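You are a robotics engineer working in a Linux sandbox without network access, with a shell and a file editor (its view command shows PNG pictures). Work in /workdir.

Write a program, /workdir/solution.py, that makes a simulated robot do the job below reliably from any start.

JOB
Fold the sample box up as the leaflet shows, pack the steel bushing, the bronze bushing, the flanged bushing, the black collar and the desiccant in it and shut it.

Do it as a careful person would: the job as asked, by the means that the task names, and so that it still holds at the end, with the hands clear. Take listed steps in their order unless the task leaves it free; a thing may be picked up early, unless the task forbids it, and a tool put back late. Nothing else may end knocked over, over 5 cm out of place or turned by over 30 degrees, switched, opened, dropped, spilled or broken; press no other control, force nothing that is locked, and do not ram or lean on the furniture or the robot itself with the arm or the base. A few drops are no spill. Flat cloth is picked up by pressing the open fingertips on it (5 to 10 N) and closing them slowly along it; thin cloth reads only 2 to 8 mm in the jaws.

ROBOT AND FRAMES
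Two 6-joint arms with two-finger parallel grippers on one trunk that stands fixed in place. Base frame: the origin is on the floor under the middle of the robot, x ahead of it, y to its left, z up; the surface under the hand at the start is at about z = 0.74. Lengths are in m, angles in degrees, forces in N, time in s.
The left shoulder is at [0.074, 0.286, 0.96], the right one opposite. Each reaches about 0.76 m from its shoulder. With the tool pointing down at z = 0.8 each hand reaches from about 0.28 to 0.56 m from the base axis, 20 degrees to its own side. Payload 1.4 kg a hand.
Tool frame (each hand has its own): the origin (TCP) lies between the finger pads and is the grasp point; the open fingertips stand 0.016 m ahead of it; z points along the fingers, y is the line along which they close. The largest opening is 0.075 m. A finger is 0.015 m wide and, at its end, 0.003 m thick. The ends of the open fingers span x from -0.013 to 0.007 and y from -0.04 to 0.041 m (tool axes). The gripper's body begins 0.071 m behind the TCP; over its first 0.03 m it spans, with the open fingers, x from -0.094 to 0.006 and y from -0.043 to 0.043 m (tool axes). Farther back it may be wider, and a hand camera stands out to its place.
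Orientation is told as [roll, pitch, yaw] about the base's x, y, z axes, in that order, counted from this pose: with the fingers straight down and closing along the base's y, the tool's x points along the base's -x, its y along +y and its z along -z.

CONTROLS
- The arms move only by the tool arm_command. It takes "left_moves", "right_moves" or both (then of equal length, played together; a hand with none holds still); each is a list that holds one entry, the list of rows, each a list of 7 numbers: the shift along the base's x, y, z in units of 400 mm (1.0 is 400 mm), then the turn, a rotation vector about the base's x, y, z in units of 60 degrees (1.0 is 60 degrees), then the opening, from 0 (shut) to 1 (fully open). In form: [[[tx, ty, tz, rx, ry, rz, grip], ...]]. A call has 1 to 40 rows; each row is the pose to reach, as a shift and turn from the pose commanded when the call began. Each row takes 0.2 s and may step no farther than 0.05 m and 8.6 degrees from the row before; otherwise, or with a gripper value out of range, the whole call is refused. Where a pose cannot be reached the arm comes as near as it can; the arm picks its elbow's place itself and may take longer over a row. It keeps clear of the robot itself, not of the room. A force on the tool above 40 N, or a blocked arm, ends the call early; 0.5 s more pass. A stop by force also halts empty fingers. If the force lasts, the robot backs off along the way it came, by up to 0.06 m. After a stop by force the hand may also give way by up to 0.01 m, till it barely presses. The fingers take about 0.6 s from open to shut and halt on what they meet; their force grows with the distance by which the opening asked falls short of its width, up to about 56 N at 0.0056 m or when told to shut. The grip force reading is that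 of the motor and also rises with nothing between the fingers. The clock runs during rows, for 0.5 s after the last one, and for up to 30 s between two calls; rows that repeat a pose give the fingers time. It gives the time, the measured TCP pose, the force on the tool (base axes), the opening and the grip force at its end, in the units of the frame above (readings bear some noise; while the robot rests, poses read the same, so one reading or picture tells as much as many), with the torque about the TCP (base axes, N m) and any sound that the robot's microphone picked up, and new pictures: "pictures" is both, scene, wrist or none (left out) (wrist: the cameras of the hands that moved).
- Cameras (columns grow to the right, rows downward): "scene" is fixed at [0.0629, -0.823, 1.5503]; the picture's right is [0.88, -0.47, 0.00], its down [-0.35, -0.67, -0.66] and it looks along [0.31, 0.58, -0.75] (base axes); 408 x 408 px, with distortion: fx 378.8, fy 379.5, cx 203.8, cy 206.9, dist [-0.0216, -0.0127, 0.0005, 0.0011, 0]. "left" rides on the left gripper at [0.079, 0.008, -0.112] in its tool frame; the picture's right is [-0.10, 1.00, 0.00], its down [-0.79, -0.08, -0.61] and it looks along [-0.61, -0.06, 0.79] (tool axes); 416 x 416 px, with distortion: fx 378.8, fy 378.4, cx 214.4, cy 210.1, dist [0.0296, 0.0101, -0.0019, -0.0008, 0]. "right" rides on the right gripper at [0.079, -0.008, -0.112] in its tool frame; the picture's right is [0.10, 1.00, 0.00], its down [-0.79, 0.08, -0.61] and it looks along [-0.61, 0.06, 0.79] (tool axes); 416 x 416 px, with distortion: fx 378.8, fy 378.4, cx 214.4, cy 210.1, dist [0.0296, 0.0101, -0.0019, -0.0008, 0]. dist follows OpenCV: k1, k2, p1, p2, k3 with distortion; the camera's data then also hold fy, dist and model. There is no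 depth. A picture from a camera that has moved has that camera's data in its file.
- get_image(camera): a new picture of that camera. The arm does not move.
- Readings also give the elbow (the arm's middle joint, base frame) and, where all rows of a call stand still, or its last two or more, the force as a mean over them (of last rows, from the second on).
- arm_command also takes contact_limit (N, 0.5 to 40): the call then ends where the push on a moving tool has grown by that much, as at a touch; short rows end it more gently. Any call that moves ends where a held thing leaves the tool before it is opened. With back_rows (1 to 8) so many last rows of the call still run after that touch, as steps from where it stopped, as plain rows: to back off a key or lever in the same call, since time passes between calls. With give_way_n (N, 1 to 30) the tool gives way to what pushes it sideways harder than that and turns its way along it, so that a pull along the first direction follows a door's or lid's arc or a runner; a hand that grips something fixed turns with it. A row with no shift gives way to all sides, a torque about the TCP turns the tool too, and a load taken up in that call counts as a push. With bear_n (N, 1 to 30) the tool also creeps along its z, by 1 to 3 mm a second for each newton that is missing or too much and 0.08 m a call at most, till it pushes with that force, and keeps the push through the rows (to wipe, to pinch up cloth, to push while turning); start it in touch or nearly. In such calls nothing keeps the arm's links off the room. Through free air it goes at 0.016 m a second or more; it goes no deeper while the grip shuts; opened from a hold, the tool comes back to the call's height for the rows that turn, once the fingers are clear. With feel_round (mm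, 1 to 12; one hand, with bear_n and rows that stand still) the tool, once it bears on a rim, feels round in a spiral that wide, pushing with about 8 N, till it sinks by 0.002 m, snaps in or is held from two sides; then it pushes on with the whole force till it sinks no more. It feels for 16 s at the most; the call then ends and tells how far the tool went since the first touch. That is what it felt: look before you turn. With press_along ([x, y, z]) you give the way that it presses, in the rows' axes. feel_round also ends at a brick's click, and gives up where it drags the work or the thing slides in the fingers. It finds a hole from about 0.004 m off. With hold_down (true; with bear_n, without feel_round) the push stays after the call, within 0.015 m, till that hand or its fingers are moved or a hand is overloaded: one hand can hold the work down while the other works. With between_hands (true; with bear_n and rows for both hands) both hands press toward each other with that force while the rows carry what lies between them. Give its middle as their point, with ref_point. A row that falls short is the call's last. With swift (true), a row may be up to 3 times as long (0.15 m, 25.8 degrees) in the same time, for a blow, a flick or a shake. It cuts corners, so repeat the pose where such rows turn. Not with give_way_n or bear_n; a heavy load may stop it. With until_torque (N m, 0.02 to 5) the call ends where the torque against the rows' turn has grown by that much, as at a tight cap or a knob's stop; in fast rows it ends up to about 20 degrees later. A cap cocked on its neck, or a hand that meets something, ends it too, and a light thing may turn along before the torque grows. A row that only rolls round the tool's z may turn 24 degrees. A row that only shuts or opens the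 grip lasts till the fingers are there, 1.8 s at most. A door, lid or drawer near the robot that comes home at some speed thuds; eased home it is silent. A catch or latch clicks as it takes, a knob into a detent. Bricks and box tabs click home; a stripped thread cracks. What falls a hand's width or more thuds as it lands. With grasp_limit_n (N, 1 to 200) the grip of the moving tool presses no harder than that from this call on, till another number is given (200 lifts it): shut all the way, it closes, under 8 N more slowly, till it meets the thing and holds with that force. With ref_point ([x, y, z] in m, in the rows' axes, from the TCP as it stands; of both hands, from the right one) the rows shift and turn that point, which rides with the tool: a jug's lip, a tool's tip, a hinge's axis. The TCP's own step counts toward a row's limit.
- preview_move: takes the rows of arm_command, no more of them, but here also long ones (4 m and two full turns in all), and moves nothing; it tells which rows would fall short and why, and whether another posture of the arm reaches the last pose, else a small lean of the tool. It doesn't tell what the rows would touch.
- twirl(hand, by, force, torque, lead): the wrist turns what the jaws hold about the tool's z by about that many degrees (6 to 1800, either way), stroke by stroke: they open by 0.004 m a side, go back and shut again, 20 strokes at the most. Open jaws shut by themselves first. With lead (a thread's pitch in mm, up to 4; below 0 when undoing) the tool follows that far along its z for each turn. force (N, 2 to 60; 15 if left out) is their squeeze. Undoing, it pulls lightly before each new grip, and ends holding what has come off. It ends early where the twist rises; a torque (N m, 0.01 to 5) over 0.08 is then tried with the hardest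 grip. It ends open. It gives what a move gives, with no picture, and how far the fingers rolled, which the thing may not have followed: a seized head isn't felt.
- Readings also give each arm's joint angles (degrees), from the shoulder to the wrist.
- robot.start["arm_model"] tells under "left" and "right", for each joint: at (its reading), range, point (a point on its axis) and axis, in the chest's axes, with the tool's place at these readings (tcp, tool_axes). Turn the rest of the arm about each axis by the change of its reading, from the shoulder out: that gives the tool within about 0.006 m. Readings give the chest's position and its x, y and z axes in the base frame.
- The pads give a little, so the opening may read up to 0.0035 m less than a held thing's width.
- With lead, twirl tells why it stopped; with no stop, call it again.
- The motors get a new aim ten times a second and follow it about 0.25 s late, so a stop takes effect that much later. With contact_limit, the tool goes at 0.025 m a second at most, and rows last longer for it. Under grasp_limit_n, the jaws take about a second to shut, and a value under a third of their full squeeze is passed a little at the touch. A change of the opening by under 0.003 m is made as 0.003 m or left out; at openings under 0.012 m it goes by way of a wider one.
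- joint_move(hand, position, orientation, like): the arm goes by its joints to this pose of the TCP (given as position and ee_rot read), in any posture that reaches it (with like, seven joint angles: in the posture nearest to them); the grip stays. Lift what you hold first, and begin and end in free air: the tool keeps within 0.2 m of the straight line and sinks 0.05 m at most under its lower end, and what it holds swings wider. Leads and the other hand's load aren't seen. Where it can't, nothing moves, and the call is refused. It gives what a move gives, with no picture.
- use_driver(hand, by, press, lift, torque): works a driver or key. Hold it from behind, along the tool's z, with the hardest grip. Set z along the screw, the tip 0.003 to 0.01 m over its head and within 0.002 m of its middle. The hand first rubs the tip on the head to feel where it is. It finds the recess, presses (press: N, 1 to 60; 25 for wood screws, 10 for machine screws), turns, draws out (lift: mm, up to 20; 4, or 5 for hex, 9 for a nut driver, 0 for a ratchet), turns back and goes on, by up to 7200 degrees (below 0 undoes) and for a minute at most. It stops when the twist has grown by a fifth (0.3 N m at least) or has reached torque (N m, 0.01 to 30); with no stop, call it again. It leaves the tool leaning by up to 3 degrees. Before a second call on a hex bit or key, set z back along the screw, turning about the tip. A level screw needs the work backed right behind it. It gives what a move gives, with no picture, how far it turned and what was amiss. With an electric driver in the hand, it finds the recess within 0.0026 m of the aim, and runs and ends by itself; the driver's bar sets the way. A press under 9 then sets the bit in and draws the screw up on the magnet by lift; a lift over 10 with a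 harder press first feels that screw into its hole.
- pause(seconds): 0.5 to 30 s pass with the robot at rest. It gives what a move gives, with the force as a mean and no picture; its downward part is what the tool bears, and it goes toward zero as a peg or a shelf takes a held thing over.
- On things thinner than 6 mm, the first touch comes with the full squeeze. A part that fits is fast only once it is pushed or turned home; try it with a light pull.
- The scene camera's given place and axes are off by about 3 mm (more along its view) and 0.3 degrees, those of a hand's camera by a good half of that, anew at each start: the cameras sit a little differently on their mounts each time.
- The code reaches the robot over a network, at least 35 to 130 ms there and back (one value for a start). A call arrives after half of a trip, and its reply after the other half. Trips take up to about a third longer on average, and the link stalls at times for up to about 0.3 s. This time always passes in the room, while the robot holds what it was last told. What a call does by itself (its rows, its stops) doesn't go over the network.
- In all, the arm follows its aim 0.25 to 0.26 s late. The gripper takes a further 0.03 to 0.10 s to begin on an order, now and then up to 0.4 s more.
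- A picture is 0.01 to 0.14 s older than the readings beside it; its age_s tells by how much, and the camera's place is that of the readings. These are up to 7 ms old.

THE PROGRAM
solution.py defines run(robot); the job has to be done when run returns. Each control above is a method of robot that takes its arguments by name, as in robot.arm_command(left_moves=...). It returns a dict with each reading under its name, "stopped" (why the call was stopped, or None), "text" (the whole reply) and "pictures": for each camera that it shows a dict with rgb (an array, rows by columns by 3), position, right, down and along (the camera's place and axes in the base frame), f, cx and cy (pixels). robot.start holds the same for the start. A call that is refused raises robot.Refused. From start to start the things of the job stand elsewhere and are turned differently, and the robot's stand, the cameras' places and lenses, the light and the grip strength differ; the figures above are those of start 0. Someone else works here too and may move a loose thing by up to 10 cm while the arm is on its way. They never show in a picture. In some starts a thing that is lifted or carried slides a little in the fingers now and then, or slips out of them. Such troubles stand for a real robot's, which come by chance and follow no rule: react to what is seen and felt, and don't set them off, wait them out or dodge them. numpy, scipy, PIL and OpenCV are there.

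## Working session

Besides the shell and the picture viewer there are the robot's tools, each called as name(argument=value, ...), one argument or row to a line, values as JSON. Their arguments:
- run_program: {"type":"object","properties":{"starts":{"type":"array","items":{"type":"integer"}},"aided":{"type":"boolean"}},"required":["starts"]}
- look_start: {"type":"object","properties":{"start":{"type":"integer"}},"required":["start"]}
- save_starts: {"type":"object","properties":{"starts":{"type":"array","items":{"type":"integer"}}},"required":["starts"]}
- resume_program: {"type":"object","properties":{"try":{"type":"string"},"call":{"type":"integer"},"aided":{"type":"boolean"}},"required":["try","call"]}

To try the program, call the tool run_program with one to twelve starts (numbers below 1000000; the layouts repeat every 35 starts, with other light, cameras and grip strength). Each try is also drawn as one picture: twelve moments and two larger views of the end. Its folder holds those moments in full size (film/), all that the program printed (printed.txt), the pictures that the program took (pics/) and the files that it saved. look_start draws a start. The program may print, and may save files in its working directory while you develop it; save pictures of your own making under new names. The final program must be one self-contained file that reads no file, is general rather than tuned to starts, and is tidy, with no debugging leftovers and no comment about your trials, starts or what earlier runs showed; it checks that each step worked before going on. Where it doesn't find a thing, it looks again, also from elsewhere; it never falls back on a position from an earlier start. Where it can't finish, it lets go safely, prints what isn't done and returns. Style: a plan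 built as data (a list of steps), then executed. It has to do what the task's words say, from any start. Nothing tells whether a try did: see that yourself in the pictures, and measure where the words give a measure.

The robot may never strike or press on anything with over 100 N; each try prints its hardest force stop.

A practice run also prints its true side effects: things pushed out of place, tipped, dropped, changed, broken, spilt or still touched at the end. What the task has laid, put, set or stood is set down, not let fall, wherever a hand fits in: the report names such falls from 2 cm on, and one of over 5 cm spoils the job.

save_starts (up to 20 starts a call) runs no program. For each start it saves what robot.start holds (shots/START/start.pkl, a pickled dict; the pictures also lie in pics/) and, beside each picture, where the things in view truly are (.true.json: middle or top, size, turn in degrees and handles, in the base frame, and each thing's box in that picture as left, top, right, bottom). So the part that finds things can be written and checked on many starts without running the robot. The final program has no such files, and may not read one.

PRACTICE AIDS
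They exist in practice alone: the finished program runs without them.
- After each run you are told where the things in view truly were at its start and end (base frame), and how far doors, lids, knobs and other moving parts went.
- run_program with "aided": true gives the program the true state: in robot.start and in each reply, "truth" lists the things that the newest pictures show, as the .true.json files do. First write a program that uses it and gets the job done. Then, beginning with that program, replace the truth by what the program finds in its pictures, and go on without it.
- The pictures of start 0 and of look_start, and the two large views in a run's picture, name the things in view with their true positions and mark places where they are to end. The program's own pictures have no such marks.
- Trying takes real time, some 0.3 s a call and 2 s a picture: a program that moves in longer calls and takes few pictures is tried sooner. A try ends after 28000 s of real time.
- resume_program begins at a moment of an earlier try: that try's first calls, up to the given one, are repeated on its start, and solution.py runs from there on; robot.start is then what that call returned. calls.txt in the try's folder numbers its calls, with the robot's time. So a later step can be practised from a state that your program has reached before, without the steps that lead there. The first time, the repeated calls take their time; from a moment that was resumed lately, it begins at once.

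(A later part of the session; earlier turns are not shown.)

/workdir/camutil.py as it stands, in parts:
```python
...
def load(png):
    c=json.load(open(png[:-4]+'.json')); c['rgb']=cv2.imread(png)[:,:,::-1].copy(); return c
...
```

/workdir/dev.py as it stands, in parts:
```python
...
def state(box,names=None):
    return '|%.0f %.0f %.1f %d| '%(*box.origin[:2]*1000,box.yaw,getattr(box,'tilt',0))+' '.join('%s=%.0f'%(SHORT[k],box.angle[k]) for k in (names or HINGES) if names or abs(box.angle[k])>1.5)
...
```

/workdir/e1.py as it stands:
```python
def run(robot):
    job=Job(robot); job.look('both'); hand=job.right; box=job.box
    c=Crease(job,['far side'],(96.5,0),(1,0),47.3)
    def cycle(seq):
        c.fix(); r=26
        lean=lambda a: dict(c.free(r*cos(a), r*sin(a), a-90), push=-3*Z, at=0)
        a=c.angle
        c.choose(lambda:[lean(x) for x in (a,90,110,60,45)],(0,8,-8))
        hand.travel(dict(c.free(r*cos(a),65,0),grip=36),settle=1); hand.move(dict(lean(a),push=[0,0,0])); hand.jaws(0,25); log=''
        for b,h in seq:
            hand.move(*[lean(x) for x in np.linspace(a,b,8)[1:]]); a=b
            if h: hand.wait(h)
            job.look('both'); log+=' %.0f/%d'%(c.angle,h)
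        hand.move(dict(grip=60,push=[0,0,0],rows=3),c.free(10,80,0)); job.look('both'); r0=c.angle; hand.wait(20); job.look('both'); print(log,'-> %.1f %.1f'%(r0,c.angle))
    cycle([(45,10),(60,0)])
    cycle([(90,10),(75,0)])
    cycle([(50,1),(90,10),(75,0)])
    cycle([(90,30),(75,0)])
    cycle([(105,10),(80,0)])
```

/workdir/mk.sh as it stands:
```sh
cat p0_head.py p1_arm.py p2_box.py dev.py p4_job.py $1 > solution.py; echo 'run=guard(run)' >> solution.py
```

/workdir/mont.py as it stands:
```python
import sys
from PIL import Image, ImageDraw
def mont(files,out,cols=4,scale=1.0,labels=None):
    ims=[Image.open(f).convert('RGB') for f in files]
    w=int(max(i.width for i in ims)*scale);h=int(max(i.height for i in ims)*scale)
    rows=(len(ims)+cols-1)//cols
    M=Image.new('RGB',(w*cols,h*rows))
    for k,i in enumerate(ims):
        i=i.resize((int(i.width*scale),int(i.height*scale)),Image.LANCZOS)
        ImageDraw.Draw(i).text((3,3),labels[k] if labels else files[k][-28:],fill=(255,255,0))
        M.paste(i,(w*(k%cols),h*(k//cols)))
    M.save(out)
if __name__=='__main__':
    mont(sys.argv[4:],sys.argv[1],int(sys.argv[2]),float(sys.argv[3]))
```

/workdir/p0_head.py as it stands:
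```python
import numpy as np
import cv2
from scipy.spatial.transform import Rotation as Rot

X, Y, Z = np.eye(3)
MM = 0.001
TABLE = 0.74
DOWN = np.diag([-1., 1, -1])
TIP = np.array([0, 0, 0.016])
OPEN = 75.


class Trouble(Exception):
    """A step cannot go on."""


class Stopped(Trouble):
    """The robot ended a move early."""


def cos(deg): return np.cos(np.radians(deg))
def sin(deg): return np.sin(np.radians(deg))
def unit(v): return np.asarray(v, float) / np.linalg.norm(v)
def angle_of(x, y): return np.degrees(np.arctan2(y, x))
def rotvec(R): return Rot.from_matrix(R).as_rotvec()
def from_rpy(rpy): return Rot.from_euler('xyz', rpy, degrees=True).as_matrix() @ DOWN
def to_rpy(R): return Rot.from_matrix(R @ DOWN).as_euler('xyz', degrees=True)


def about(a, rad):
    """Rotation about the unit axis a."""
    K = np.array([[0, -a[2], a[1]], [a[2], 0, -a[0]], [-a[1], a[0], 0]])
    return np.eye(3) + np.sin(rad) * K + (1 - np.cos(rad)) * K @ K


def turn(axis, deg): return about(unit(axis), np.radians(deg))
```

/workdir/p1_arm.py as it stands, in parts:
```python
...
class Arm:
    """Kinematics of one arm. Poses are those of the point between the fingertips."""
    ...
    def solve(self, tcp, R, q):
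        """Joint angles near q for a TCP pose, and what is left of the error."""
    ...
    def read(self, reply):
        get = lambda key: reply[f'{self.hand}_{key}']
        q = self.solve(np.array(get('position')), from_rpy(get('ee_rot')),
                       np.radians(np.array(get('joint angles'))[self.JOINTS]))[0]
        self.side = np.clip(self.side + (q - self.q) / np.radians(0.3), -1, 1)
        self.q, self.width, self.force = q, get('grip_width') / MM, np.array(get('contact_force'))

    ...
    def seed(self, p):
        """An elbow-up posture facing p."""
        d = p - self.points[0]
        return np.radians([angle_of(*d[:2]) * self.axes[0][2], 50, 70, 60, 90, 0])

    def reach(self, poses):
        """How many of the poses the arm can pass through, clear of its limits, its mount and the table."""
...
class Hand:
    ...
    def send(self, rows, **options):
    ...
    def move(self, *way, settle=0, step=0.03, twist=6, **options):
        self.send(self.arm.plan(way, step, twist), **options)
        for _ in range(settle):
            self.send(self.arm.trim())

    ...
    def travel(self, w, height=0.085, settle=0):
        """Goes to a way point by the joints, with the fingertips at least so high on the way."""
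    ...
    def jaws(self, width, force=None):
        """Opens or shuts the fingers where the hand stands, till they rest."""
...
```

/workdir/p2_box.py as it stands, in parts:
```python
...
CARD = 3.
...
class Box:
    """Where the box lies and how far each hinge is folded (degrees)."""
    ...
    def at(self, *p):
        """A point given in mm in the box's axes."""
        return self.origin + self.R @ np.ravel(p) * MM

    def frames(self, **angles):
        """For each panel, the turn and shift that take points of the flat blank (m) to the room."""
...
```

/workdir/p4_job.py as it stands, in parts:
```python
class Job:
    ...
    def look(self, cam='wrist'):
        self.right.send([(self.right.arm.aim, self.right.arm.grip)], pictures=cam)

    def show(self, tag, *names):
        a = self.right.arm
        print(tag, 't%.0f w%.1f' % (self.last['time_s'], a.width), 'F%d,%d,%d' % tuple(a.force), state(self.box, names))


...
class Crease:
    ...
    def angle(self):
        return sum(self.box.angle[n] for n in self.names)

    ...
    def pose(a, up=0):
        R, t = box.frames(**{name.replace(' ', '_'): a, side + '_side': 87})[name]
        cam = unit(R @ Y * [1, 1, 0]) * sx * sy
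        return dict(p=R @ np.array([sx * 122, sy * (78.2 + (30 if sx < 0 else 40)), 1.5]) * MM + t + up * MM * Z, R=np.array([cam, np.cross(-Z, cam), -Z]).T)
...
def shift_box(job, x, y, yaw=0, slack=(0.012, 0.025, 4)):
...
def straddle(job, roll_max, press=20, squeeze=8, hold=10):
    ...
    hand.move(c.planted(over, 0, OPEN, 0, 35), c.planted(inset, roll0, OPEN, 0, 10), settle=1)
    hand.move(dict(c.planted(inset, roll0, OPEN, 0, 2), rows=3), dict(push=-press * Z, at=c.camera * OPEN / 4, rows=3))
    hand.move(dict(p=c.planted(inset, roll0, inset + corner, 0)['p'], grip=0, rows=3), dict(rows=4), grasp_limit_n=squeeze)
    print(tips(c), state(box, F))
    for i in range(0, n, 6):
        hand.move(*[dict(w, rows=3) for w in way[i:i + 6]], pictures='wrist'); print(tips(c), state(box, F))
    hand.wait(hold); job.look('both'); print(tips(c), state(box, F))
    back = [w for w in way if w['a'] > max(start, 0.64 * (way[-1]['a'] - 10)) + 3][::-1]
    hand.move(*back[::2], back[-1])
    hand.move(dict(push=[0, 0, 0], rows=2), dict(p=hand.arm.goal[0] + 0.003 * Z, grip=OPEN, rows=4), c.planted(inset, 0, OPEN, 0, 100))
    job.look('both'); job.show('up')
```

resume_program(
  try="037_start18",
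  call=260,
  aided=true,
)

```text
start 18: the program ran to its end; ended at 576 s after 7 calls; force stops 0; side effects: ship box left side is still touched; picture: runs/041_start18/film.png
truly, at the start (base frame, m): sample box middle [0.44, -0.05, 0.741], turned 172.0 degrees; steel bushing middle [0.452, 0.182, 0.75], turned -140.0 degrees; sample box inside top [0.439, -0.052, 0.743], turned 172.0 degrees; bronze bushing middle [0.378, 0.263, 0.75], turned -98.0 degrees; flanged bushing middle [0.555, 0.176, 0.75], turned 108.0 degrees; black collar middle [0.534, 0.37, 0.748], turned 83.0 degrees; desiccant middle [0.618, 0.286, 0.75], turned -32.0 degrees; sample box right side middle [0.321, -0.034, 0.741], turned to 0.0 degrees (shut 90.0, open 0.0); sample box right front ear middle [0.336, 0.073, 0.741], turned to -0.0 degrees (shut 90.0, open 0.0); sample box right back ear middle [0.306, -0.137, 0.741], turned to 0.0 degrees (shut 90.0, open 0.0); sample box inner wall middle [0.461, 0.107, 0.741], turned to 0.0 degrees (shut 90.0, open 0.0); sample box front wall middle [0.454, 0.054, 0.741], turned to -0.0 degrees (shut 90.0, open 0.0); sample box wall top middle [0.458, 0.081, 0.741], turned to -0.0 degrees (shut 90.0, open 0.0); sample box back wall middle [0.425, -0.154, 0.741], turned to -0.0 degrees (shut 90.0, open 0.0); sample box right lid wing middle [0.302, -0.241, 0.741], turned to 0.0 degrees (shut 90.0, open 0.0); sample box lid middle [0.411, -0.253, 0.741], turned to 0.0 degrees (shut 90.0, open 0.0)
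truly, at the end (base frame, m): sample box middle [0.412, -0.296, 0.742], turned -171.0 degrees; steel bushing middle [0.452, 0.182, 0.75], turned -140.0 degrees; sample box inside top [0.412, -0.297, 0.743], turned -171.0 degrees; bronze bushing middle [0.378, 0.263, 0.75], turned -98.0 degrees; flanged bushing middle [0.555, 0.176, 0.75], turned 108.0 degrees; black collar middle [0.534, 0.37, 0.748], turned 83.0 degrees; desiccant middle [0.618, 0.286, 0.75], turned -32.0 degrees; sample box left side middle [0.51, -0.281, 0.765], turned to 84.2 degrees (shut 90.0, open 0.0); sample box left back ear middle [0.497, -0.367, 0.767], turned to 78.5 degrees (shut 90.0, open 0.0); sample box left front ear middle [0.469, -0.202, 0.768], turned to 78.8 degrees (shut 90.0, open 0.0); sample box front wall middle [0.396, -0.192, 0.742], turned to 0.9 degrees (shut 90.0, open 0.0); sample box back wall middle [0.428, -0.4, 0.741], turned to 0.0 degrees (shut 90.0, open 0.0); sample box wall top middle [0.392, -0.165, 0.742], turned to 1.4 degrees (shut 90.0, open 0.0); sample box inner wall middle [0.391, -0.156, 0.765], turned to 73.5 degrees (shut 90.0, open 0.0); sample box right front ear middle [0.327, -0.223, 0.77], turned to 76.8 degrees (shut 90.0, open 0.0); sample box right back ear middle [0.35, -0.389, 0.769], turned to 80.6 degrees (shut 90.0, open 0.0)
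truly, parts that move: sample box right side turns from 90 (shut) to 0 (open) degrees: 0 at the start, 0 to 79 on the way, 79 at the end; sample box right front ear turns from 90 (shut) to 0 (open) degrees: -0 at the start, -0 to 76.8 on the way, 76.8 at the end; sample box right back ear turns from 90 (shut) to 0 (open) degrees: 0 at the start, 0 to 80.6 on the way, 80.6 at the end; sample box inner wall turns from 90 (shut) to 0 (open) degrees: 0 at the start, 0 to 73.5 on the way, 73.5 at the end; sample box front wall turns from 90 (shut) to 0 (open) degrees: -0 at the start, -0 to 0.9 on the way, 0.9 at the end; sample box wall top turns from 90 (shut) to 0 (open) degrees: -0 at the start, -0 to 1.4 on the way, 1.4 at the end; sample box back wall turns from 90 (shut) to 0 (open) degrees: -0 at the start, -0 to -0 on the way, 0 at the end; sample box right lid wing turns from 90 (shut) to 0 (open) degrees: 0 at the start, 0 to 0 on the way, 0 at the end
ERR the right arm does not reach [ 0.5 -0.3  0.8]
```

```bash
cd /workdir && sed -i "s/c=Crease(job,\['far side'\],(96.5,0),(1,0),47.3)/c=Crease(job,['inner'],(-18,135.4),(0,1),46)/" e1.py && sed -i "s/c.choose(lambda:\[lean(x) for x in (a,90,110,60,45)\],(0,8,-8))/c.choose(lambda:[lean(x) for x in (a,90,110,60,42)],(0,8,-8))/; s/cycle(\[(45,10)/cycle([(42,10)/" e1.py && sh mk.sh e1.py
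```

```text
(no output)
```

resume_program(
  try="037_start18",
  call=260,
  aided=true,
)

```text
start 18: the program ran to its end; ended at 823 s after 75 calls; force stops 0; side effects: none; picture: runs/042_start18/film.png
truly, at the start (base frame, m): sample box middle [0.44, -0.05, 0.741], turned 172.0 degrees; steel bushing middle [0.452, 0.182, 0.75], turned -140.0 degrees; sample box inside top [0.439, -0.052, 0.743], turned 172.0 degrees; bronze bushing middle [0.378, 0.263, 0.75], turned -98.0 degrees; flanged bushing middle [0.555, 0.176, 0.75], turned 108.0 degrees; black collar middle [0.534, 0.37, 0.748], turned 83.0 degrees; desiccant middle [0.618, 0.286, 0.75], turned -32.0 degrees; sample box right side middle [0.321, -0.034, 0.741], turned to 0.0 degrees (shut 90.0, open 0.0); sample box right front ear middle [0.336, 0.073, 0.741], turned to -0.0 degrees (shut 90.0, open 0.0); sample box right back ear middle [0.306, -0.137, 0.741], turned to 0.0 degrees (shut 90.0, open 0.0); sample box inner wall middle [0.461, 0.107, 0.741], turned to 0.0 degrees (shut 90.0, open 0.0); sample box front wall middle [0.454, 0.054, 0.741], turned to -0.0 degrees (shut 90.0, open 0.0); sample box wall top middle [0.458, 0.081, 0.741], turned to -0.0 degrees (shut 90.0, open 0.0); sample box back wall middle [0.425, -0.154, 0.741], turned to -0.0 degrees (shut 90.0, open 0.0); sample box right lid wing middle [0.302, -0.241, 0.741], turned to 0.0 degrees (shut 90.0, open 0.0); sample box lid middle [0.411, -0.253, 0.741], turned to 0.0 degrees (shut 90.0, open 0.0)
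truly, at the end (base frame, m): sample box middle [0.408, -0.306, 0.742], turned -173.0 degrees; steel bushing middle [0.452, 0.182, 0.75], turned -140.0 degrees; sample box inside top [0.408, -0.307, 0.743], turned -173.0 degrees; bronze bushing middle [0.378, 0.263, 0.75], turned -98.0 degrees; black collar middle [0.534, 0.37, 0.748], turned 83.0 degrees; desiccant middle [0.618, 0.286, 0.75], turned -32.0 degrees; sample box inner wall middle [0.39, -0.165, 0.764], turned to 73.5 degrees (shut 90.0, open 0.0); sample box wall top middle [0.391, -0.175, 0.742], turned to 0.4 degrees (shut 90.0, open 0.0); sample box front wall middle [0.394, -0.201, 0.742], turned to -0.1 degrees (shut 90.0, open 0.0); sample box right front ear middle [0.324, -0.231, 0.77], turned to 76.7 degrees (shut 90.0, open 0.0); sample box left front ear middle [0.467, -0.214, 0.768], turned to 78.6 degrees (shut 90.0, open 0.0); sample box right side middle [0.308, -0.319, 0.765], turned to 78.9 degrees (shut 90.0, open 0.0); sample box left side middle [0.506, -0.293, 0.765], turned to 84.7 degrees (shut 90.0, open 0.0); sample box right back ear middle [0.344, -0.397, 0.77], turned to 80.5 degrees (shut 90.0, open 0.0); sample box left back ear middle [0.491, -0.379, 0.767], turned to 78.3 degrees (shut 90.0, open 0.0); sample box back wall middle [0.421, -0.41, 0.741], turned to 0.0 degrees (shut 90.0, open 0.0)
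truly, parts that move: sample box right side turns from 90 (shut) to 0 (open) degrees: 0 at the start, 0 to 79 on the way, 78.9 at the end; sample box right front ear turns from 90 (shut) to 0 (open) degrees: -0 at the start, -0 to 76.8 on the way, 76.7 at the end; sample box right back ear turns from 90 (shut) to 0 (open) degrees: 0 at the start, 0 to 80.6 on the way, 80.5 at the end; sample box inner wall turns from 90 (shut) to 0 (open) degrees: 0 at the start, 0 to 102.6 on the way, 73.5 at the end; sample box front wall turns from 90 (shut) to 0 (open) degrees: -0 at the start, -0.8 to 0.9 on the way, -0.1 at the end; sample box wall top turns from 90 (shut) to 0 (open) degrees: -0 at the start, -2.3 to 2.4 on the way, 0.4 at the end; sample box back wall turns from 90 (shut) to 0 (open) degrees: -0 at the start, -0 to 0.1 on the way, 0 at the end; sample box right lid wing turns from 90 (shut) to 0 (open) degrees: 0 at the start, 0 to 0 on the way, 0 at the end
 44/10 61/0 -> 61.2 61.2
 89/10 75/0 -> 73.5 73.5
 51/1 88/10 74/0 -> 73.5 73.5
 89/30 75/0 -> 73.5 73.5
 103/10 80/0 -> 73.5 73.5
```

```bash
cd /workdir
python3 - <<'E'
s=open('/workdir/p4_job.py').read()
s=s.replace("    hand.move(*back[::2], back[-1])\n","    if back: hand.move(*back[::2], back[-1])\n")
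open('/workdir/p4_job.py','w').write(s)
E
cat > e1.py <<'E'
E4=F+('near side','far side','near front ear','far front ear')
def lock(job, rho=38, x=-8):
    hand, box = job.right, job.box
    b = Box(); b.origin, b.yaw = box.origin.copy(), box.yaw
    f0, t0, i0 = (box.angle[k] for k in F)
    R = b.R @ turn(Z, 0) @ DOWN
    def tip(p, w): return dict(p=p + b.R[:, 1] * (w / 2 + 1) * MM, R=R, grip=w)
    def on(f, i, off=0):
        Q, t = b.frames(front=f, top=t0, inner=i)['inner']
        return Q @ np.array([x, 135.4 + rho, -off]) * MM + t
    W = 58
    hand.travel(tip(on(f0, i0, 12) + 0.02 * Z, W), height=0.11, settle=1)
    hand.move(tip(on(f0, i0, 10), W), settle=1)
    y0, z0 = (b.R.T @ (on(f0, i0) - b.origin) / MM)[1:]; print(y0, z0)
    for y, z, w in ((y0-20, 66, W), (y0-45, 62, W), (y0-70, 61, W), (y0-78, 55, W), (y0-82, 48, 50), (y0-84, 41, 44), (y0-84, 33, 37), (y0-80, 25, 29), (y0-70, 17, 16)):
        hand.move(dict(tip(b.at(x, y, z), w), rows=6, ramp=True), pictures='both', grasp_limit_n=25); job.show('z%d' % z, *E4)
    hand.jaws(0, 56); job.look('both'); job.show('shut', *E4)
    hand.move(dict(grip=40, rows=3), dict(p=hand.arm.goal[0] + 0.09 * Z)); job.look('both'); job.show('up')

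def run(robot):
    job=Job(robot); job.look('both')
    straddle(job, 0)
    lock(job)
E
sh mk.sh e1.py
```

```text
(no output)
```

resume_program(
  try="039_start18",
  call=290,
  aided=true,
)

```text
start 18: the program ran to its end; ended at 690 s after 33 calls; force stops 0; side effects: none; picture: runs/043_start18/film.png
truly, at the start (base frame, m): sample box middle [0.44, -0.05, 0.741], turned 172.0 degrees; steel bushing middle [0.452, 0.182, 0.75], turned -140.0 degrees; sample box inside top [0.439, -0.052, 0.743], turned 172.0 degrees; bronze bushing middle [0.378, 0.263, 0.75], turned -98.0 degrees; flanged bushing middle [0.555, 0.176, 0.75], turned 108.0 degrees; black collar middle [0.534, 0.37, 0.748], turned 83.0 degrees; desiccant middle [0.618, 0.286, 0.75], turned -32.0 degrees; sample box right side middle [0.321, -0.034, 0.741], turned to 0.0 degrees (shut 90.0, open 0.0); sample box right front ear middle [0.336, 0.073, 0.741], turned to -0.0 degrees (shut 90.0, open 0.0); sample box right back ear middle [0.306, -0.137, 0.741], turned to 0.0 degrees (shut 90.0, open 0.0); sample box inner wall middle [0.461, 0.107, 0.741], turned to 0.0 degrees (shut 90.0, open 0.0); sample box front wall middle [0.454, 0.054, 0.741], turned to -0.0 degrees (shut 90.0, open 0.0); sample box wall top middle [0.458, 0.081, 0.741], turned to -0.0 degrees (shut 90.0, open 0.0); sample box back wall middle [0.425, -0.154, 0.741], turned to -0.0 degrees (shut 90.0, open 0.0); sample box right lid wing middle [0.302, -0.241, 0.741], turned to 0.0 degrees (shut 90.0, open 0.0); sample box lid middle [0.411, -0.253, 0.741], turned to 0.0 degrees (shut 90.0, open 0.0)
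truly, at the end (base frame, m): sample box middle [0.42, -0.339, 0.741], turned -172.0 degrees; steel bushing middle [0.452, 0.182, 0.75], turned -140.0 degrees; sample box inside top [0.42, -0.341, 0.743], turned -172.0 degrees; bronze bushing middle [0.378, 0.263, 0.75], turned -98.0 degrees; black collar middle [0.534, 0.37, 0.748], turned 83.0 degrees; desiccant middle [0.618, 0.286, 0.75], turned -32.0 degrees; sample box inner wall middle [0.406, -0.24, 0.802], turned to 74.1 degrees (shut 90.0, open 0.0); sample box wall top middle [0.404, -0.228, 0.781], turned to 1.4 degrees (shut 90.0, open 0.0); sample box front wall middle [0.406, -0.244, 0.76], turned to 52.1 degrees (shut 90.0, open 0.0); sample box right front ear middle [0.336, -0.267, 0.77], turned to 79.4 degrees (shut 90.0, open 0.0); sample box left front ear middle [0.478, -0.248, 0.768], turned to 82.8 degrees (shut 90.0, open 0.0); sample box right side middle [0.32, -0.354, 0.765], turned to 79.5 degrees (shut 90.0, open 0.0); sample box left side middle [0.518, -0.325, 0.765], turned to 84.1 degrees (shut 90.0, open 0.0); sample box right back ear middle [0.357, -0.432, 0.769], turned to 80.5 degrees (shut 90.0, open 0.0); sample box left back ear middle [0.504, -0.412, 0.767], turned to 78.3 degrees (shut 90.0, open 0.0); sample box back wall middle [0.435, -0.443, 0.741], turned to -0.0 degrees (shut 90.0, open 0.0)
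truly, parts that move: sample box right side turns from 90 (shut) to 0 (open) degrees: 0 at the start, 0 to 92.3 on the way, 79.5 at the end; sample box right front ear turns from 90 (shut) to 0 (open) degrees: -0 at the start, -0 to 126.7 on the way, 79.4 at the end; sample box right back ear turns from 90 (shut) to 0 (open) degrees: 0 at the start, 0 to 80.6 on the way, 80.5 at the end; sample box inner wall turns from 90 (shut) to 0 (open) degrees: 0 at the start, 0 to 111.9 on the way, 74.1 at the end; sample box front wall turns from 90 (shut) to 0 (open) degrees: -0 at the start, -0 to 91.5 on the way, 52.1 at the end; sample box wall top turns from 90 (shut) to 0 (open) degrees: -0 at the start, -2.9 to 4.3 on the way, 1.4 at the end; sample box back wall turns from 90 (shut) to 0 (open) degrees: -0 at the start, -0 to -0 on the way, -0 at the end; sample box right lid wing turns from 90 (shut) to 0 (open) degrees: 0 at the start, 0 to 0.7 on the way, 0.7 at the end
inset 30 end 15 n 1/1
th45.7 w64.7 g10 f1(-27.7 -0.2) f2(36.9 -2.4) roll-2.0 box1 |414 -306 8.1 0| fr=46 top=1 in=76
th46.2 w64.7 g8 f1(-28.6 0.1) f2(36.1 -2.1) roll-1.9 box1 |414 -306 8.2 0| fr=46 top=1 in=76
th46.8 w64.4 g6 f1(-28.6 0.1) f2(35.7 -2.0) roll-1.9 box1 |414 -307 8.4 0| fr=47 top=1 in=76
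up t660 w74.9 F0,0,-2 |414 -309 8.1 0| fr=46 in=74 ns=76 nfe=78 nbe=80 fs=81 ffe=80 fbe=78
100.91124971588667 73.50308553121232
z66 t666 w56.9 F0,1,3 |415 -317 8.4 0| fr=50 top=3 in=92 ns=76 fs=81 nfe=78 ffe=80
z62 t668 w56.9 F3,2,3 |417 -324 8.4 0| fr=59 top=4 in=98 ns=76 fs=80 nfe=86 ffe=82
z61 t669 w56.9 F2,2,2 |418 -332 8.2 0| fr=70 top=4 in=97 ns=76 fs=80 nfe=97 ffe=82
z55 t671 w56.9 F0,1,4 |418 -333 8.1 0| fr=77 top=4 in=97 ns=78 fs=80 nfe=106 ffe=82
z48 t673 w51.1 F0,1,6 |418 -333 8.1 0| fr=83 top=4 in=97 ns=82 fs=80 nfe=115 ffe=82
z41 t675 w44.9 F0,1,7 |418 -332 8.2 0| fr=91 top=4 in=98 ns=88 fs=83 nfe=125 ffe=82
z33 t677 w37.8 F0,2,11 |418 -332 8.3 0| fr=91 top=4 in=99 ns=89 fs=83 nfe=127 ffe=82
z25 t678 w34.7 F0,3,15 |418 -332 8.4 0| fr=92 top=2 in=102 ns=91 fs=83 nfe=126 ffe=82
z17 t680 w30.4 F-2,-1,20 |418 -332 8.4 0| fr=91 top=1 in=106 ns=92 fs=84 nfe=126 ffe=82
shut t687 w23.8 F-1,4,22 |418 -332 8.1 0| fr=91 top=-3 in=112 ns=92 fs=84 nfe=126 ffe=82
up t690 w39.8 F0,0,-1 |420 -339 8.1 0| fr=52 in=74 ns=80 nfe=79 nbe=80 fs=84 ffe=83 fbe=78
```

```bash
cd /workdir
cat p0_head.py p1_arm.py p2_box.py dev.py > /tmp/lib.py; cat > t6.py <<'E'
exec(open('/tmp/lib.py').read())
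import pickle
st=pickle.load(open('shots/18/start.pkl','rb'))
a=Arm(st,'left')
def P(x,y,z,roll,pitch):
    R=turn(X,roll)@turn(Y,-pitch)@DOWN   # roll>0: leans inward (-y); pitch>0: fingers point +x
    return dict(p=np.array([x,y,TABLE+z]),R=R)
print(P(0,0,0,30,0)['R'][:,2],P(0,0,0,0,30)['R'][:,2])
for x0 in (0.39,0.41):
  for y0 in (-0.14,-0.18,-0.22,-0.26):
    out=''
    for pitch in (0,10,20,30,40):
        ps=[P(x0-.04,y0+.12,.12,-35,pitch),P(x0-.04,y0+.09,.04,-35,pitch),P(x0-.04,y0+.06,.055,-35,pitch),P(x0-.04,y0+.06,.04,-10,pitch),P(x0-.04,y0+.075,.015,0,pitch),P(x0-.04,y0+.075,.07,0,pitch)]
        n=a.reach(ps); q=a.solve(ps[4]['p']-ps[4]['R']@TIP,ps[4]['R'],a.seed(ps[4]['p']))[0]
        out+=' | %d:%d %s'%(pitch,n,np.degrees(q).round().astype(int) if n==6 else '')
    print(x0,y0,out)
E
python3 t6.py
```

```text
[ 0.   0.5 -0.9] [ 0.5  0.  -0.9]
0.39 -0.14  | 0:6 [48 62 58 59 90 48] | 10:6 [50 54 73 47 98 50] | 20:6 [ 54  48  84  35 106  52] | 30:6 [ 57  45  94  24 115  53] | 40:6 [ 60  43 101  13 124  54]
0.39 -0.18  | 0:5  | 10:6 [53 62 57 55 98 53] | 20:6 [ 56  56  70  43 107  55] | 30:6 [ 60  51  81  32 116  56] | 40:6 [ 63  49  89  21 125  56]
0.39 -0.22  | 0:3  | 10:5  | 20:6 [ 59  65  51  53 107  57] | 30:6 [ 62  60  64  41 116  58] | 40:6 [ 65  57  74  30 126  59]
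0.39 -0.26  | 0:3  | 10:3  | 20:4  | 30:6 [ 64  72  39  54 117  61] | 40:6 [ 67  67  54  41 126  61]
0.41 -0.14  | 0:6 [46 66 50 64 90 46] | 10:6 [49 57 67 49 97 48] | 20:6 [ 52  51  80  37 106  50] | 30:6 [ 55  46  90  25 114  51] | 40:6 [ 58  44  99  13 123  51]
0.41 -0.18  | 0:4  | 10:6 [52 66 49 58 98 51] | 20:6 [ 54  58  65  45 106  53] | 30:6 [ 58  53  77  33 115  54] | 40:6 [ 61  51  86  21 124  54]
0.41 -0.22  | 0:3  | 10:4  | 20:6 [ 57  69  43  56 107  55] | 30:6 [ 60  62  60  42 116  56] | 40:6 [ 63  58  71  30 125  56]
0.41 -0.26  | 0:3  | 10:3  | 20:4  | 30:5  | 40:6 [ 65  69  49  42 126  59]
```

```bash
cd /workdir && cat > e1.py <<'E'
E4=F+('near side','far side','near front ear','far front ear')
def hold_lid(job):
    hand, box = job.right, job.box
    w = dict(p=box.at(0, -215, CARD + 2), R=box.R @ DOWN, grip=0)
    hand.travel(dict(w, p=w['p'] + 0.01 * Z), settle=1)
    hand.move(w, dict(push=-14 * Z, at=0, rows=3))

def lock(job, x=-35, pitch=25):
    hand, box = job.left, job.box
    origin, axes, f0 = box.origin.copy(), box.R, box.angle['front']
    def span(t1, t2, **k):
        d = np.subtract(t2, t1); m = np.add(t1, t2) / 2
        R = axes @ turn(X, angle_of(*d)) @ turn(Y, -pitch) @ DOWN
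        return dict(p=origin + axes @ [x, *m] * MM - R[:, 2] * 5.5 * sin(pitch) * MM, R=R, grip=np.linalg.norm(d), ramp=True, **k)
    def push(f, off=0):
        t2 = np.array([81.6, 1.5]) + 41 * np.array([cos(f), sin(f)]) + (off + 1.5 + max(0, 14 * sin(52 - f))) * np.array([sin(f), -cos(f)])
        return span(t2 + 72 * np.array([-cos(38), sin(38)]), t2)
    first = push(f0, 9)
    hand.travel(dict(first, p=first['p'] - first['R'][:, 2] * 0.06), height=0.12, settle=1)
    hand.move(first, settle=1, pictures='both'); job.show('at', *E4)
    hand.move(*[push(f) for f in np.linspace(f0, 91, 9)], settle=1); job.look('both'); job.show('pushed', *E4)
    for t1, t2 in (((46, 76), (82.5, 42)), ((46, 50), (82.5, 34)), ((48, 32), (82.5, 26)), ((58, 18), (82.5, 17)), ((70, 12), (82.5, 12))):
        hand.move(span(t1, t2, rows=6), pictures='both', grasp_limit_n=30); job.show('z%d w%.0f F%s' % (t1[1], hand.arm.width, hand.arm.force.round()), *E4)
    hand.jaws(0, 56); job.look('both'); job.show('shut %.1f' % hand.arm.width, *E4)
    hand.move(dict(grip=40, rows=3), dict(p=hand.arm.goal[0] - hand.arm.goal[1][:, 2] * 0.09), pictures='both'); job.show('up')

def run(robot):
    job=Job(robot); job.look('both')
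    shift_box(job, 0.40, -0.19)
    hold_lid(job); job.look('both'); job.show('held')
    lock(job)
E
sh mk.sh e1.py
```

```text
(no output)
```

resume_program(
  try="039_start18",
  call=290,
  aided=true,
)

```text
start 18: the program ran to its end; ended at 681 s after 32 calls; force stops 0; side effects: ship box roll is still touched; ship box inner is still touched; ship box lid is still touched; picture: runs/044_start18/film.png
truly, at the start (base frame, m): sample box middle [0.44, -0.05, 0.741], turned 172.0 degrees; steel bushing middle [0.452, 0.182, 0.75], turned -140.0 degrees; sample box inside top [0.439, -0.052, 0.743], turned 172.0 degrees; bronze bushing middle [0.378, 0.263, 0.75], turned -98.0 degrees; flanged bushing middle [0.555, 0.176, 0.75], turned 108.0 degrees; black collar middle [0.534, 0.37, 0.748], turned 83.0 degrees; desiccant middle [0.618, 0.286, 0.75], turned -32.0 degrees; sample box right side middle [0.321, -0.034, 0.741], turned to 0.0 degrees (shut 90.0, open 0.0); sample box right front ear middle [0.336, 0.073, 0.741], turned to -0.0 degrees (shut 90.0, open 0.0); sample box right back ear middle [0.306, -0.137, 0.741], turned to 0.0 degrees (shut 90.0, open 0.0); sample box inner wall middle [0.461, 0.107, 0.741], turned to 0.0 degrees (shut 90.0, open 0.0); sample box front wall middle [0.454, 0.054, 0.741], turned to -0.0 degrees (shut 90.0, open 0.0); sample box wall top middle [0.458, 0.081, 0.741], turned to -0.0 degrees (shut 90.0, open 0.0); sample box back wall middle [0.425, -0.154, 0.741], turned to -0.0 degrees (shut 90.0, open 0.0); sample box right lid wing middle [0.302, -0.241, 0.741], turned to 0.0 degrees (shut 90.0, open 0.0); sample box lid middle [0.411, -0.253, 0.741], turned to 0.0 degrees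 (shut 90.0, open 0.0)
truly, at the end (base frame, m): sample box middle [0.388, -0.192, 0.777], turned -178.0 degrees; sample box inside top [0.388, -0.194, 0.778], turned -178.0 degrees; bronze bushing middle [0.378, 0.263, 0.75], turned -98.0 degrees; desiccant middle [0.618, 0.286, 0.75], turned -32.0 degrees; sample box lid middle [0.394, -0.392, 0.741], turned to 11.3 degrees (shut 90.0, open 0.0); sample box right front ear middle [0.312, -0.125, 0.833], turned to 78.6 degrees (shut 90.0, open 0.0); sample box inner wall middle [0.385, -0.118, 0.857], turned to 104.0 degrees (shut 90.0, open 0.0); sample box wall top middle [0.384, -0.096, 0.851], turned to 2.0 degrees (shut 90.0, open 0.0); sample box front wall middle [0.385, -0.106, 0.826], turned to 49.2 degrees (shut 90.0, open 0.0); sample box lid flap middle [0.397, -0.487, 0.741], turned to 0.1 degrees (shut 90.0, open 0.0); sample box back wall middle [0.391, -0.292, 0.746], turned to 7.9 degrees (shut 90.0, open 0.0); sample box left lid wing middle [0.504, -0.391, 0.742], turned to 0.8 degrees (shut 90.0, open 0.0); sample box right side middle [0.286, -0.203, 0.799], turned to 77.5 degrees (shut 90.0, open 0.0); sample box right lid wing middle [0.284, -0.398, 0.742], turned to 0.7 degrees (shut 90.0, open 0.0); sample box left back ear middle [0.465, -0.277, 0.776], turned to 78.4 degrees (shut 90.0, open 0.0); sample box right back ear middle [0.314, -0.282, 0.777], turned to 80.5 degrees (shut 90.0, open 0.0)
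truly, parts that move: sample box right side turns from 90 (shut) to 0 (open) degrees: 0 at the start, 0 to 77.5 on the way, 77.5 at the end; sample box right front ear turns from 90 (shut) to 0 (open) degrees: -0 at the start, -0 to 103.4 on the way, 78.6 at the end; sample box right back ear turns from 90 (shut) to 0 (open) degrees: 0 at the start, 0 to 80.6 on the way, 80.5 at the end; sample box inner wall turns from 90 (shut) to 0 (open) degrees: 0 at the start, 0 to 104 on the way, 104 at the end; sample box front wall turns from 90 (shut) to 0 (open) degrees: -0 at the start, -0 to 79.8 on the way, 49.2 at the end; sample box wall top turns from 90 (shut) to 0 (open) degrees: -0 at the start, -1.4 to 2 on the way, 2 at the end; sample box back wall turns from 90 (shut) to 0 (open) degrees: -0 at the start, -0.9 to 7.9 on the way, 7.9 at the end; sample box right lid wing turns from 90 (shut) to 0 (open) degrees: 0 at the start, 0 to 0.7 on the way, 0.7 at the end
shift t650 w30.4 F0,0,-2 |401 -189 -0.6 0| fr=45 in=74 ns=76 nfe=78 nbe=81 fs=85 ffe=82 fbe=78
held t658 w0.0 F0,0,17 |401 -189 -0.6 0| fr=45 in=74 ns=76 nfe=78 nbe=81 fs=85 ffe=82 fbe=78
at t665 w0.0 F0,0,17 |401 -189 -0.7 0| fr=45 top=1 in=74 ns=76 fs=85 nfe=78 ffe=82
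pushed t669 w0.0 F1,0,17 |401 -189 -0.7 1| fr=69 top=1 in=74 ns=74 fs=85 nfe=83 ffe=82
z76 w49 F[ 2. -0. -0.] t670 w0.0 F0,0,17 |401 -189 -1.0 1| fr=50 top=-0 in=87 ns=74 fs=85 nfe=78 ffe=82
z50 w48 F[-4.  7.  4.] t672 w0.0 F1,0,17 |401 -189 -1.0 0| fr=63 top=-1 in=94 ns=74 fs=85 nfe=80 ffe=82
z32 w48 F[-6.  9.  6.] t674 w0.0 F2,0,18 |401 -189 -0.7 0| fr=73 top=1 in=95 ns=74 fs=85 nfe=93 ffe=82
z18 w48 F[-5.  8.  9.] t676 w0.0 F1,0,17 |401 -189 -0.7 0| fr=79 top=1 in=95 ns=76 fs=85 nfe=102 ffe=82
z12 w48 F[-6.  6.  9.] t678 w0.0 F1,0,17 |401 -189 -0.7 0| fr=80 top=1 in=95 ns=76 fs=85 nfe=103 ffe=82
shut 47.6 t679 w0.0 F1,0,17 |401 -189 -0.7 0| fr=80 top=1 in=96 ns=76 fs=85 nfe=103 ffe=82
up t681 w0.0 F0,0,17 |388 -192 1.8 19| fr=49 top=2 in=104 bk=8 lid=11 ns=78 nfe=79 nbe=80 fs=85 ffe=82 fbe=78
```

```bash
cd /workdir && P=runs/044_start18/pics; L=($(ls $P/*left.png)); S=($(ls $P/*scene.png)); echo ${L[@]##*/}; echo ${S[@]##*/}; python3 mont.py v/m.png 3 1 ${L[0]} ${L[1]} ${L[2]} ${S[-9]} ${S[-8]} ${S[-7]}
```

```text
366_left.png 371_left.png 372_left.png 373_left.png 374_left.png 375_left.png 378_left.png
346_scene.png 349_scene.png 363_scene.png 366_scene.png 370_scene.png 371_scene.png 372_scene.png 373_scene.png 374_scene.png 375_scene.png 377_scene.png 378_scene.png
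```

View /workdir/v/m.png

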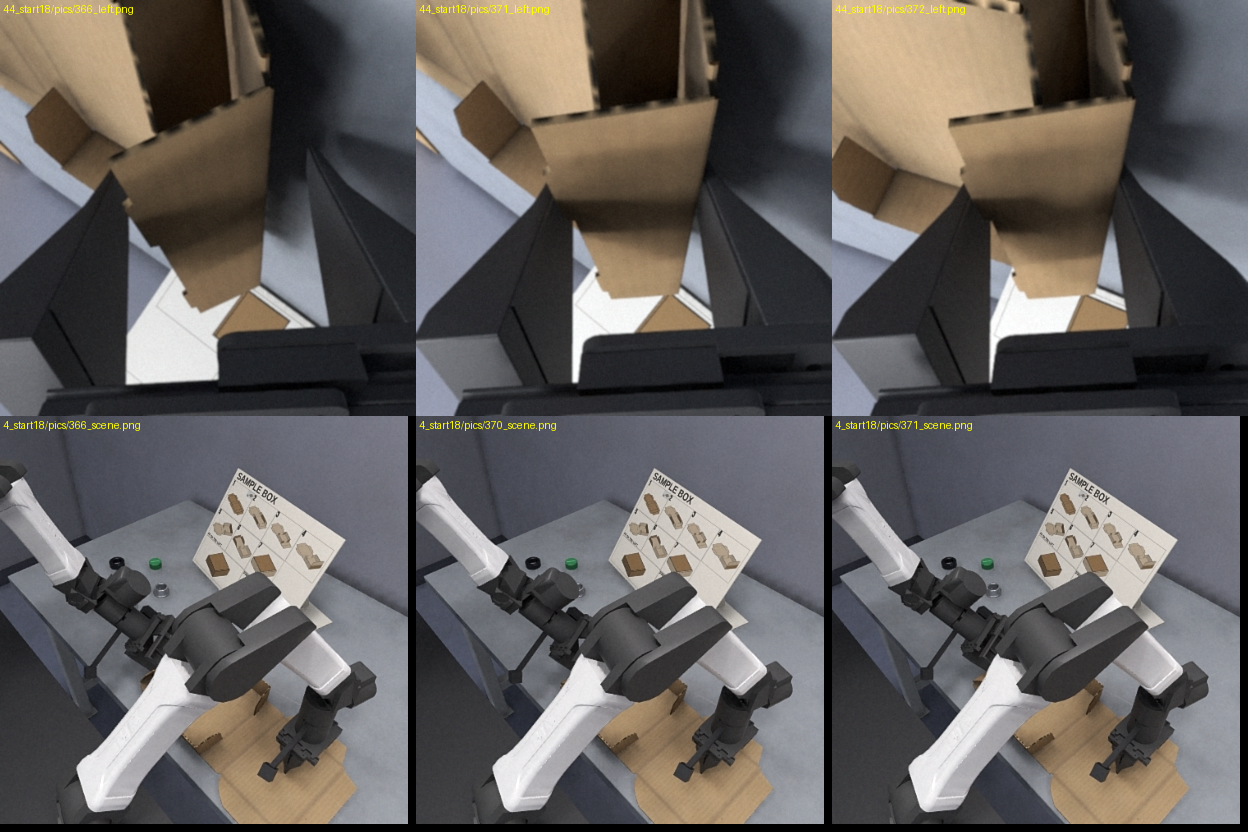

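```bash
cd /workdir && cat runs/044_start18/pics/371_left.json | cut -c1-700; cat camutil.py; cat > t7.py <<'E'
exec(open('/tmp/lib.py').read())
import json,sys
for n in (366,371,372,373):
    j=json.load(open('runs/044_start18/pics/%d_left.json'%n))
    C=np.array([j['right'],j['down'],j['along']]).T
    M=Rot.from_matrix(np.array([[-0.10,1,0],[-0.79,-0.08,-0.61],[-0.61,-0.06,0.79]]).T).as_matrix()
    R=C@M.T; p=np.array(j['position'])-R@[0.079,0.008,-0.112]+R@TIP
    print(n,(p-[0.401,-0.189,0.74])*1000,R[:,1].round(2).tolist(),R[:,2].round(2).tolist())
E
python3 t7.py
```

```text
{"position": [0.2402, -0.0464, 0.8463], "right": [0.0896, 0.7859, -0.6118], "down": [0.4593, 0.5124, 0.7256], "along": [0.8837, -0.346, -0.315], "f": 378.8, "cx": 214.4, "cy": 210.1, "fy": 378.4, "dist": [0.0296, 0.0101, -0.0019, -0.0008, 0], "model": "radial", "age_s": 0.026}
import json,numpy as np,cv2
def load(png):
    c=json.load(open(png[:-4]+'.json')); c['rgb']=cv2.imread(png)[:,:,::-1].copy(); return c
def KD(c): return np.array([[c['f'],0,c['cx']],[0,c['fy'],c['cy']],[0,0,1.]]),np.array(c['dist'],float)
def proj(c,P):
    K,D=KD(c); R=np.array([c['right'],c['down'],c['along']]); Q=(np.asarray(P,float).reshape(-1,3)-np.array(c['position']))@R.T
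    x=Q[:,0]/Q[:,2];y=Q[:,1]/Q[:,2];r=x*x+y*y;k=1+D[0]*r+D[1]*r*r
    u=x*k+2*D[2]*x*y+D[3]*(r+2*x*x);v=y*k+D[2]*(r+2*y*y)+2*D[3]*x*y
    o=np.stack([K[0,0]*u+K[0,2],K[1,1]*v+K[1,2]],1); o[(Q[:,2]<0.01)|(r>1.5)]=-1e4
    return o
def rect(c,o,ex,ey,w,h,res):
    u,v=np.meshgrid(np.arange(w),np.arange(h)); P=np.array(o)+res*(u[...,None]*np.array(ex)+v[...,None]*np.array(ey))
    m=proj(c,P).reshape(h,w,2).astype(np.float32); return cv2.remap(c['rgb'],m[...,0],m[...,1],cv2.INTER_CUBIC)
def grid(im,step,x0,y0,dx,dy):
    im=im.copy()
    for k,u in enumerate(range(0,im.shape[1],step)):
        im[:,u]=im[:,u]*0.6+np.array([0,100,100]);cv2.putText(im,str(x0+k*dx),(u+1,10),0,0.35,(255,0,0))
    for k,v in enumerate(range(0,im.shape[0],step)):
        im[v]=im[v]*0.6+np.array([0,100,100]);cv2.putText(im,str(y0+k*dy),(1,v-1),0,0.35,(255,0,0))
    return im
366 [-38.4  95.2  42.1] [0.03, 0.79, -0.62] [0.42, -0.57, -0.71]
371 [-35.5  82.7  48.1] [-0.0, 0.76, -0.65] [0.42, -0.59, -0.69]
372 [-36.4  74.9  42.4] [0.01, 0.92, -0.38] [0.42, -0.35, -0.84]
373 [-36.3  69.5  40.4] [0.01, 0.98, -0.17] [0.43, -0.16, -0.89]
```

```bash
cd /workdir && awk '$2>655 && $2<672' runs/044_start18/calls.txt | tr '\n' ';'; python3 - <<'E'
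s=open('/workdir/e1.py').read()
i=s.index("    hand.move(*[push(f) for f in np.linspace(f0, 91, 9)]"); j=s.index("def run(")
s=s[:i]+'''    def rep(tag):
        a=hand.arm; p,R=a.pose(); f=lambda v:(axes.T@(v-origin)/MM).round()
        print(tag,f(a.goal[0]),f(p),np.degrees(a.wanted-a.q),np.degrees(a.aim-a.q),a.force,state(box,F))
    for f in (60,75,91):
        hand.move(push(f-8),push(f),pictures='both'); rep(f)
    for k in range(2):
        hand.move(dict(rows=1),settle=1); rep('trim')
    hand.send([(hand.arm.aim,72)],pictures='both'); print(job.last['text'][:700])

'''+s[j:]
open('/workdir/e2.py','w').write(s)
E
sh mk.sh e2.py
```

```text
305 655.8 s arm_command;306 657.2 s arm_command;307 657.9 s arm_command;308 661.7 s arm_command;309 662.7 s arm_command;310 663.9 s arm_command;311 664.6 s arm_command;312 667.0 s arm_command;313 667.9 s arm_command;314 668.6 s arm_command;315 670.5 s arm_command;
```

resume_program(
  try="039_start18",
  call=290,
  aided=true,
)

```text
start 18: the program ran to its end; ended at 671 s after 29 calls; force stops 0; side effects: ship box front is still touched; ship box lid is still touched; picture: runs/045_start18/film.png
truly, at the start (base frame, m): sample box middle [0.44, -0.05, 0.741], turned 172.0 degrees; steel bushing middle [0.452, 0.182, 0.75], turned -140.0 degrees; sample box inside top [0.439, -0.052, 0.743], turned 172.0 degrees; bronze bushing middle [0.378, 0.263, 0.75], turned -98.0 degrees; flanged bushing middle [0.555, 0.176, 0.75], turned 108.0 degrees; black collar middle [0.534, 0.37, 0.748], turned 83.0 degrees; desiccant middle [0.618, 0.286, 0.75], turned -32.0 degrees; sample box right side middle [0.321, -0.034, 0.741], turned to 0.0 degrees (shut 90.0, open 0.0); sample box right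 front ear middle [0.336, 0.073, 0.741], turned to -0.0 degrees (shut 90.0, open 0.0); sample box right back ear middle [0.306, -0.137, 0.741], turned to 0.0 degrees (shut 90.0, open 0.0); sample box inner wall middle [0.461, 0.107, 0.741], turned to 0.0 degrees (shut 90.0, open 0.0); sample box front wall middle [0.454, 0.054, 0.741], turned to -0.0 degrees (shut 90.0, open 0.0); sample box wall top middle [0.458, 0.081, 0.741], turned to -0.0 degrees (shut 90.0, open 0.0); sample box back wall middle [0.425, -0.154, 0.741], turned to -0.0 degrees (shut 90.0, open 0.0); sample box right lid wing middle [0.302, -0.241, 0.741], turned to 0.0 degrees (shut 90.0, open 0.0); sample box lid middle [0.411, -0.253, 0.741], turned to 0.0 degrees (shut 90.0, open 0.0)
truly, at the end (base frame, m): sample box middle [0.397, -0.19, 0.743], turned 179.0 degrees; sample box inside top [0.397, -0.192, 0.744], turned 179.0 degrees; flanged bushing middle [0.555, 0.176, 0.75], turned 108.0 degrees; black collar middle [0.534, 0.37, 0.748], turned 83.0 degrees; desiccant middle [0.618, 0.286, 0.75], turned -32.0 degrees; sample box lid middle [0.394, -0.395, 0.741], turned to 0.0 degrees (shut 90.0, open 0.0); sample box inner wall middle [0.398, -0.109, 0.808], turned to 73.8 degrees (shut 90.0, open 0.0); sample box right front ear middle [0.323, -0.108, 0.775], turned to 82.4 degrees (shut 90.0, open 0.0); sample box wall top middle [0.398, -0.091, 0.792], turned to 1.4 degrees (shut 90.0, open 0.0); sample box front wall middle [0.398, -0.1, 0.767], turned to 68.3 degrees (shut 90.0, open 0.0); sample box lid flap middle [0.393, -0.491, 0.741], turned to 0.1 degrees (shut 90.0, open 0.0); sample box right side middle [0.294, -0.189, 0.766], turned to 74.6 degrees (shut 90.0, open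 0.0); sample box left lid wing middle [0.504, -0.4, 0.742], turned to 0.8 degrees (shut 90.0, open 0.0); sample box back wall middle [0.396, -0.295, 0.741], turned to 1.0 degrees (shut 90.0, open 0.0); sample box right lid wing middle [0.284, -0.397, 0.742], turned to 0.7 degrees (shut 90.0, open 0.0); sample box left back ear middle [0.47, -0.275, 0.768], turned to 78.4 degrees (shut 90.0, open 0.0)
truly, parts that move: sample box right side turns from 90 (shut) to 0 (open) degrees: 0 at the start, 0 to 75.6 on the way, 74.6 at the end; sample box right front ear turns from 90 (shut) to 0 (open) degrees: -0 at the start, -0 to 82.4 on the way, 82.4 at the end; sample box right back ear turns from 90 (shut) to 0 (open) degrees: 0 at the start, 0 to 80.6 on the way, 80.6 at the end; sample box inner wall turns from 90 (shut) to 0 (open) degrees: 0 at the start, 0 to 74 on the way, 73.8 at the end; sample box front wall turns from 90 (shut) to 0 (open) degrees: -0 at the start, -0 to 68.3 on the way, 68.3 at the end; sample box wall top turns from 90 (shut) to 0 (open) degrees: -0 at the start, -0 to 1.4 on the way, 1.4 at the end; sample box back wall turns from 90 (shut) to 0 (open) degrees: -0 at the start, -0.7 to 1 on the way, 1 at the end; sample box right lid wing turns from 90 (shut) to 0 (open) degrees: 0 at the start, 0 to 0.7 on the way, 0.7 at the end
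shift t650 w30.4 F0,0,-1 |397 -190 -0.6 0| fr=45 in=74 ns=76 nfe=78 nbe=81 fs=85 ffe=82 fbe=78
held t658 w0.0 F2,0,18 |397 -190 -0.6 0| fr=45 in=74 ns=76 nfe=78 nbe=81 fs=85 ffe=82 fbe=78
at t665 w0.0 F3,0,18 |397 -190 -0.7 0| fr=45 top=1 in=74 ns=76 fs=85 nfe=78 ffe=82
60 [-36.  76.  60.] [-34.  80.  56.] [-0.1 -0.2 -0.4  0.2 -0.9 -0.2] [ 0.5 -1.7 -1.3  1.4  0.1  1. ] [ 0.1  1.3 -4. ] |397 -190 -0.7 1| fr=49 top=1 in=74
75 [-36.  67.  65.] [-36.  76.  56.] [ 0.  -0.2 -0.7 -0.8 -1.2 -0.1] [ 0.6  1.2 -1.6  0.4 -0.1  1. ] [-2.9  5.1  1.5] |397 -190 -0.7 1| fr=54 top=1 in=74
91 [-36.  55.  66.] [-36.  70.  54.] [ 0.2 -0.3 -1.  -1.6 -1.7  0.1] [ 0.8  1.2 -1.9 -0.4 -0.6  1.2] [-3.3  6.4  1.3] |397 -190 -0.7 1| fr=59 top=1 in=74
trim [-36.  55.  66.] [-36.  65.  58.] [-0.1 -0.2 -0.4 -1.7 -1.6 -0.1] [ 0.9 -1.5 -2.2 -1.9 -2.1  1.3] [-1.3  4.8 -2.5] |397 -190 -0.7 1| fr=67 top=1 in=74
trim [-36.  55.  66.] [-36.  65.  58.] [-0.1 -0.2 -0.3 -1.7 -1.5 -0.1] [ 0.7 -1.5 -1.5 -2.3 -2.3  1.3] [-0.8  2.9 -2.7] |397 -190 -0.7 1| fr=68 top=1 in=74
time_s: 671.3
left_position: [0.3536, -0.1172, 0.8125]
left_ee_rot: [-39.4, -20.7, 14.8]
left_contact_force: [-1.1, 3.2, -1.4]
left_mean force: [-0.35, 3.4, -2.51]
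left_wrist_torque: [0.08, -0.12, 0.01]
left_grip_width: 0.0722
left_grasp_force: 0.9
left_joint angles: [50.3, 36.1, 0.0, 110.6, -10.4, 88.8, 58.1]
left_elbow: [0.1719, 0.1649, 1.173]
right_position: [0.3985, -0.4071, 0.7562]
right_ee_rot: [-1.6, -1.8, 2.9]
right_contact_force: [1.7, 0.5, 17.5]
right_mean force: [2.73, 0.04, 17.53]
right_wrist_torque: [0.07, 0.14, -0.02]
right_grip_width: 0.0
right_grasp_force: 19.1
right_joint angles: [-14.9, 41.1, 0.0, 102.5, 34.3, 91.0, -17.8]
right_elbow: [0.2472, -0.3499, 1.1591]
left joints
```

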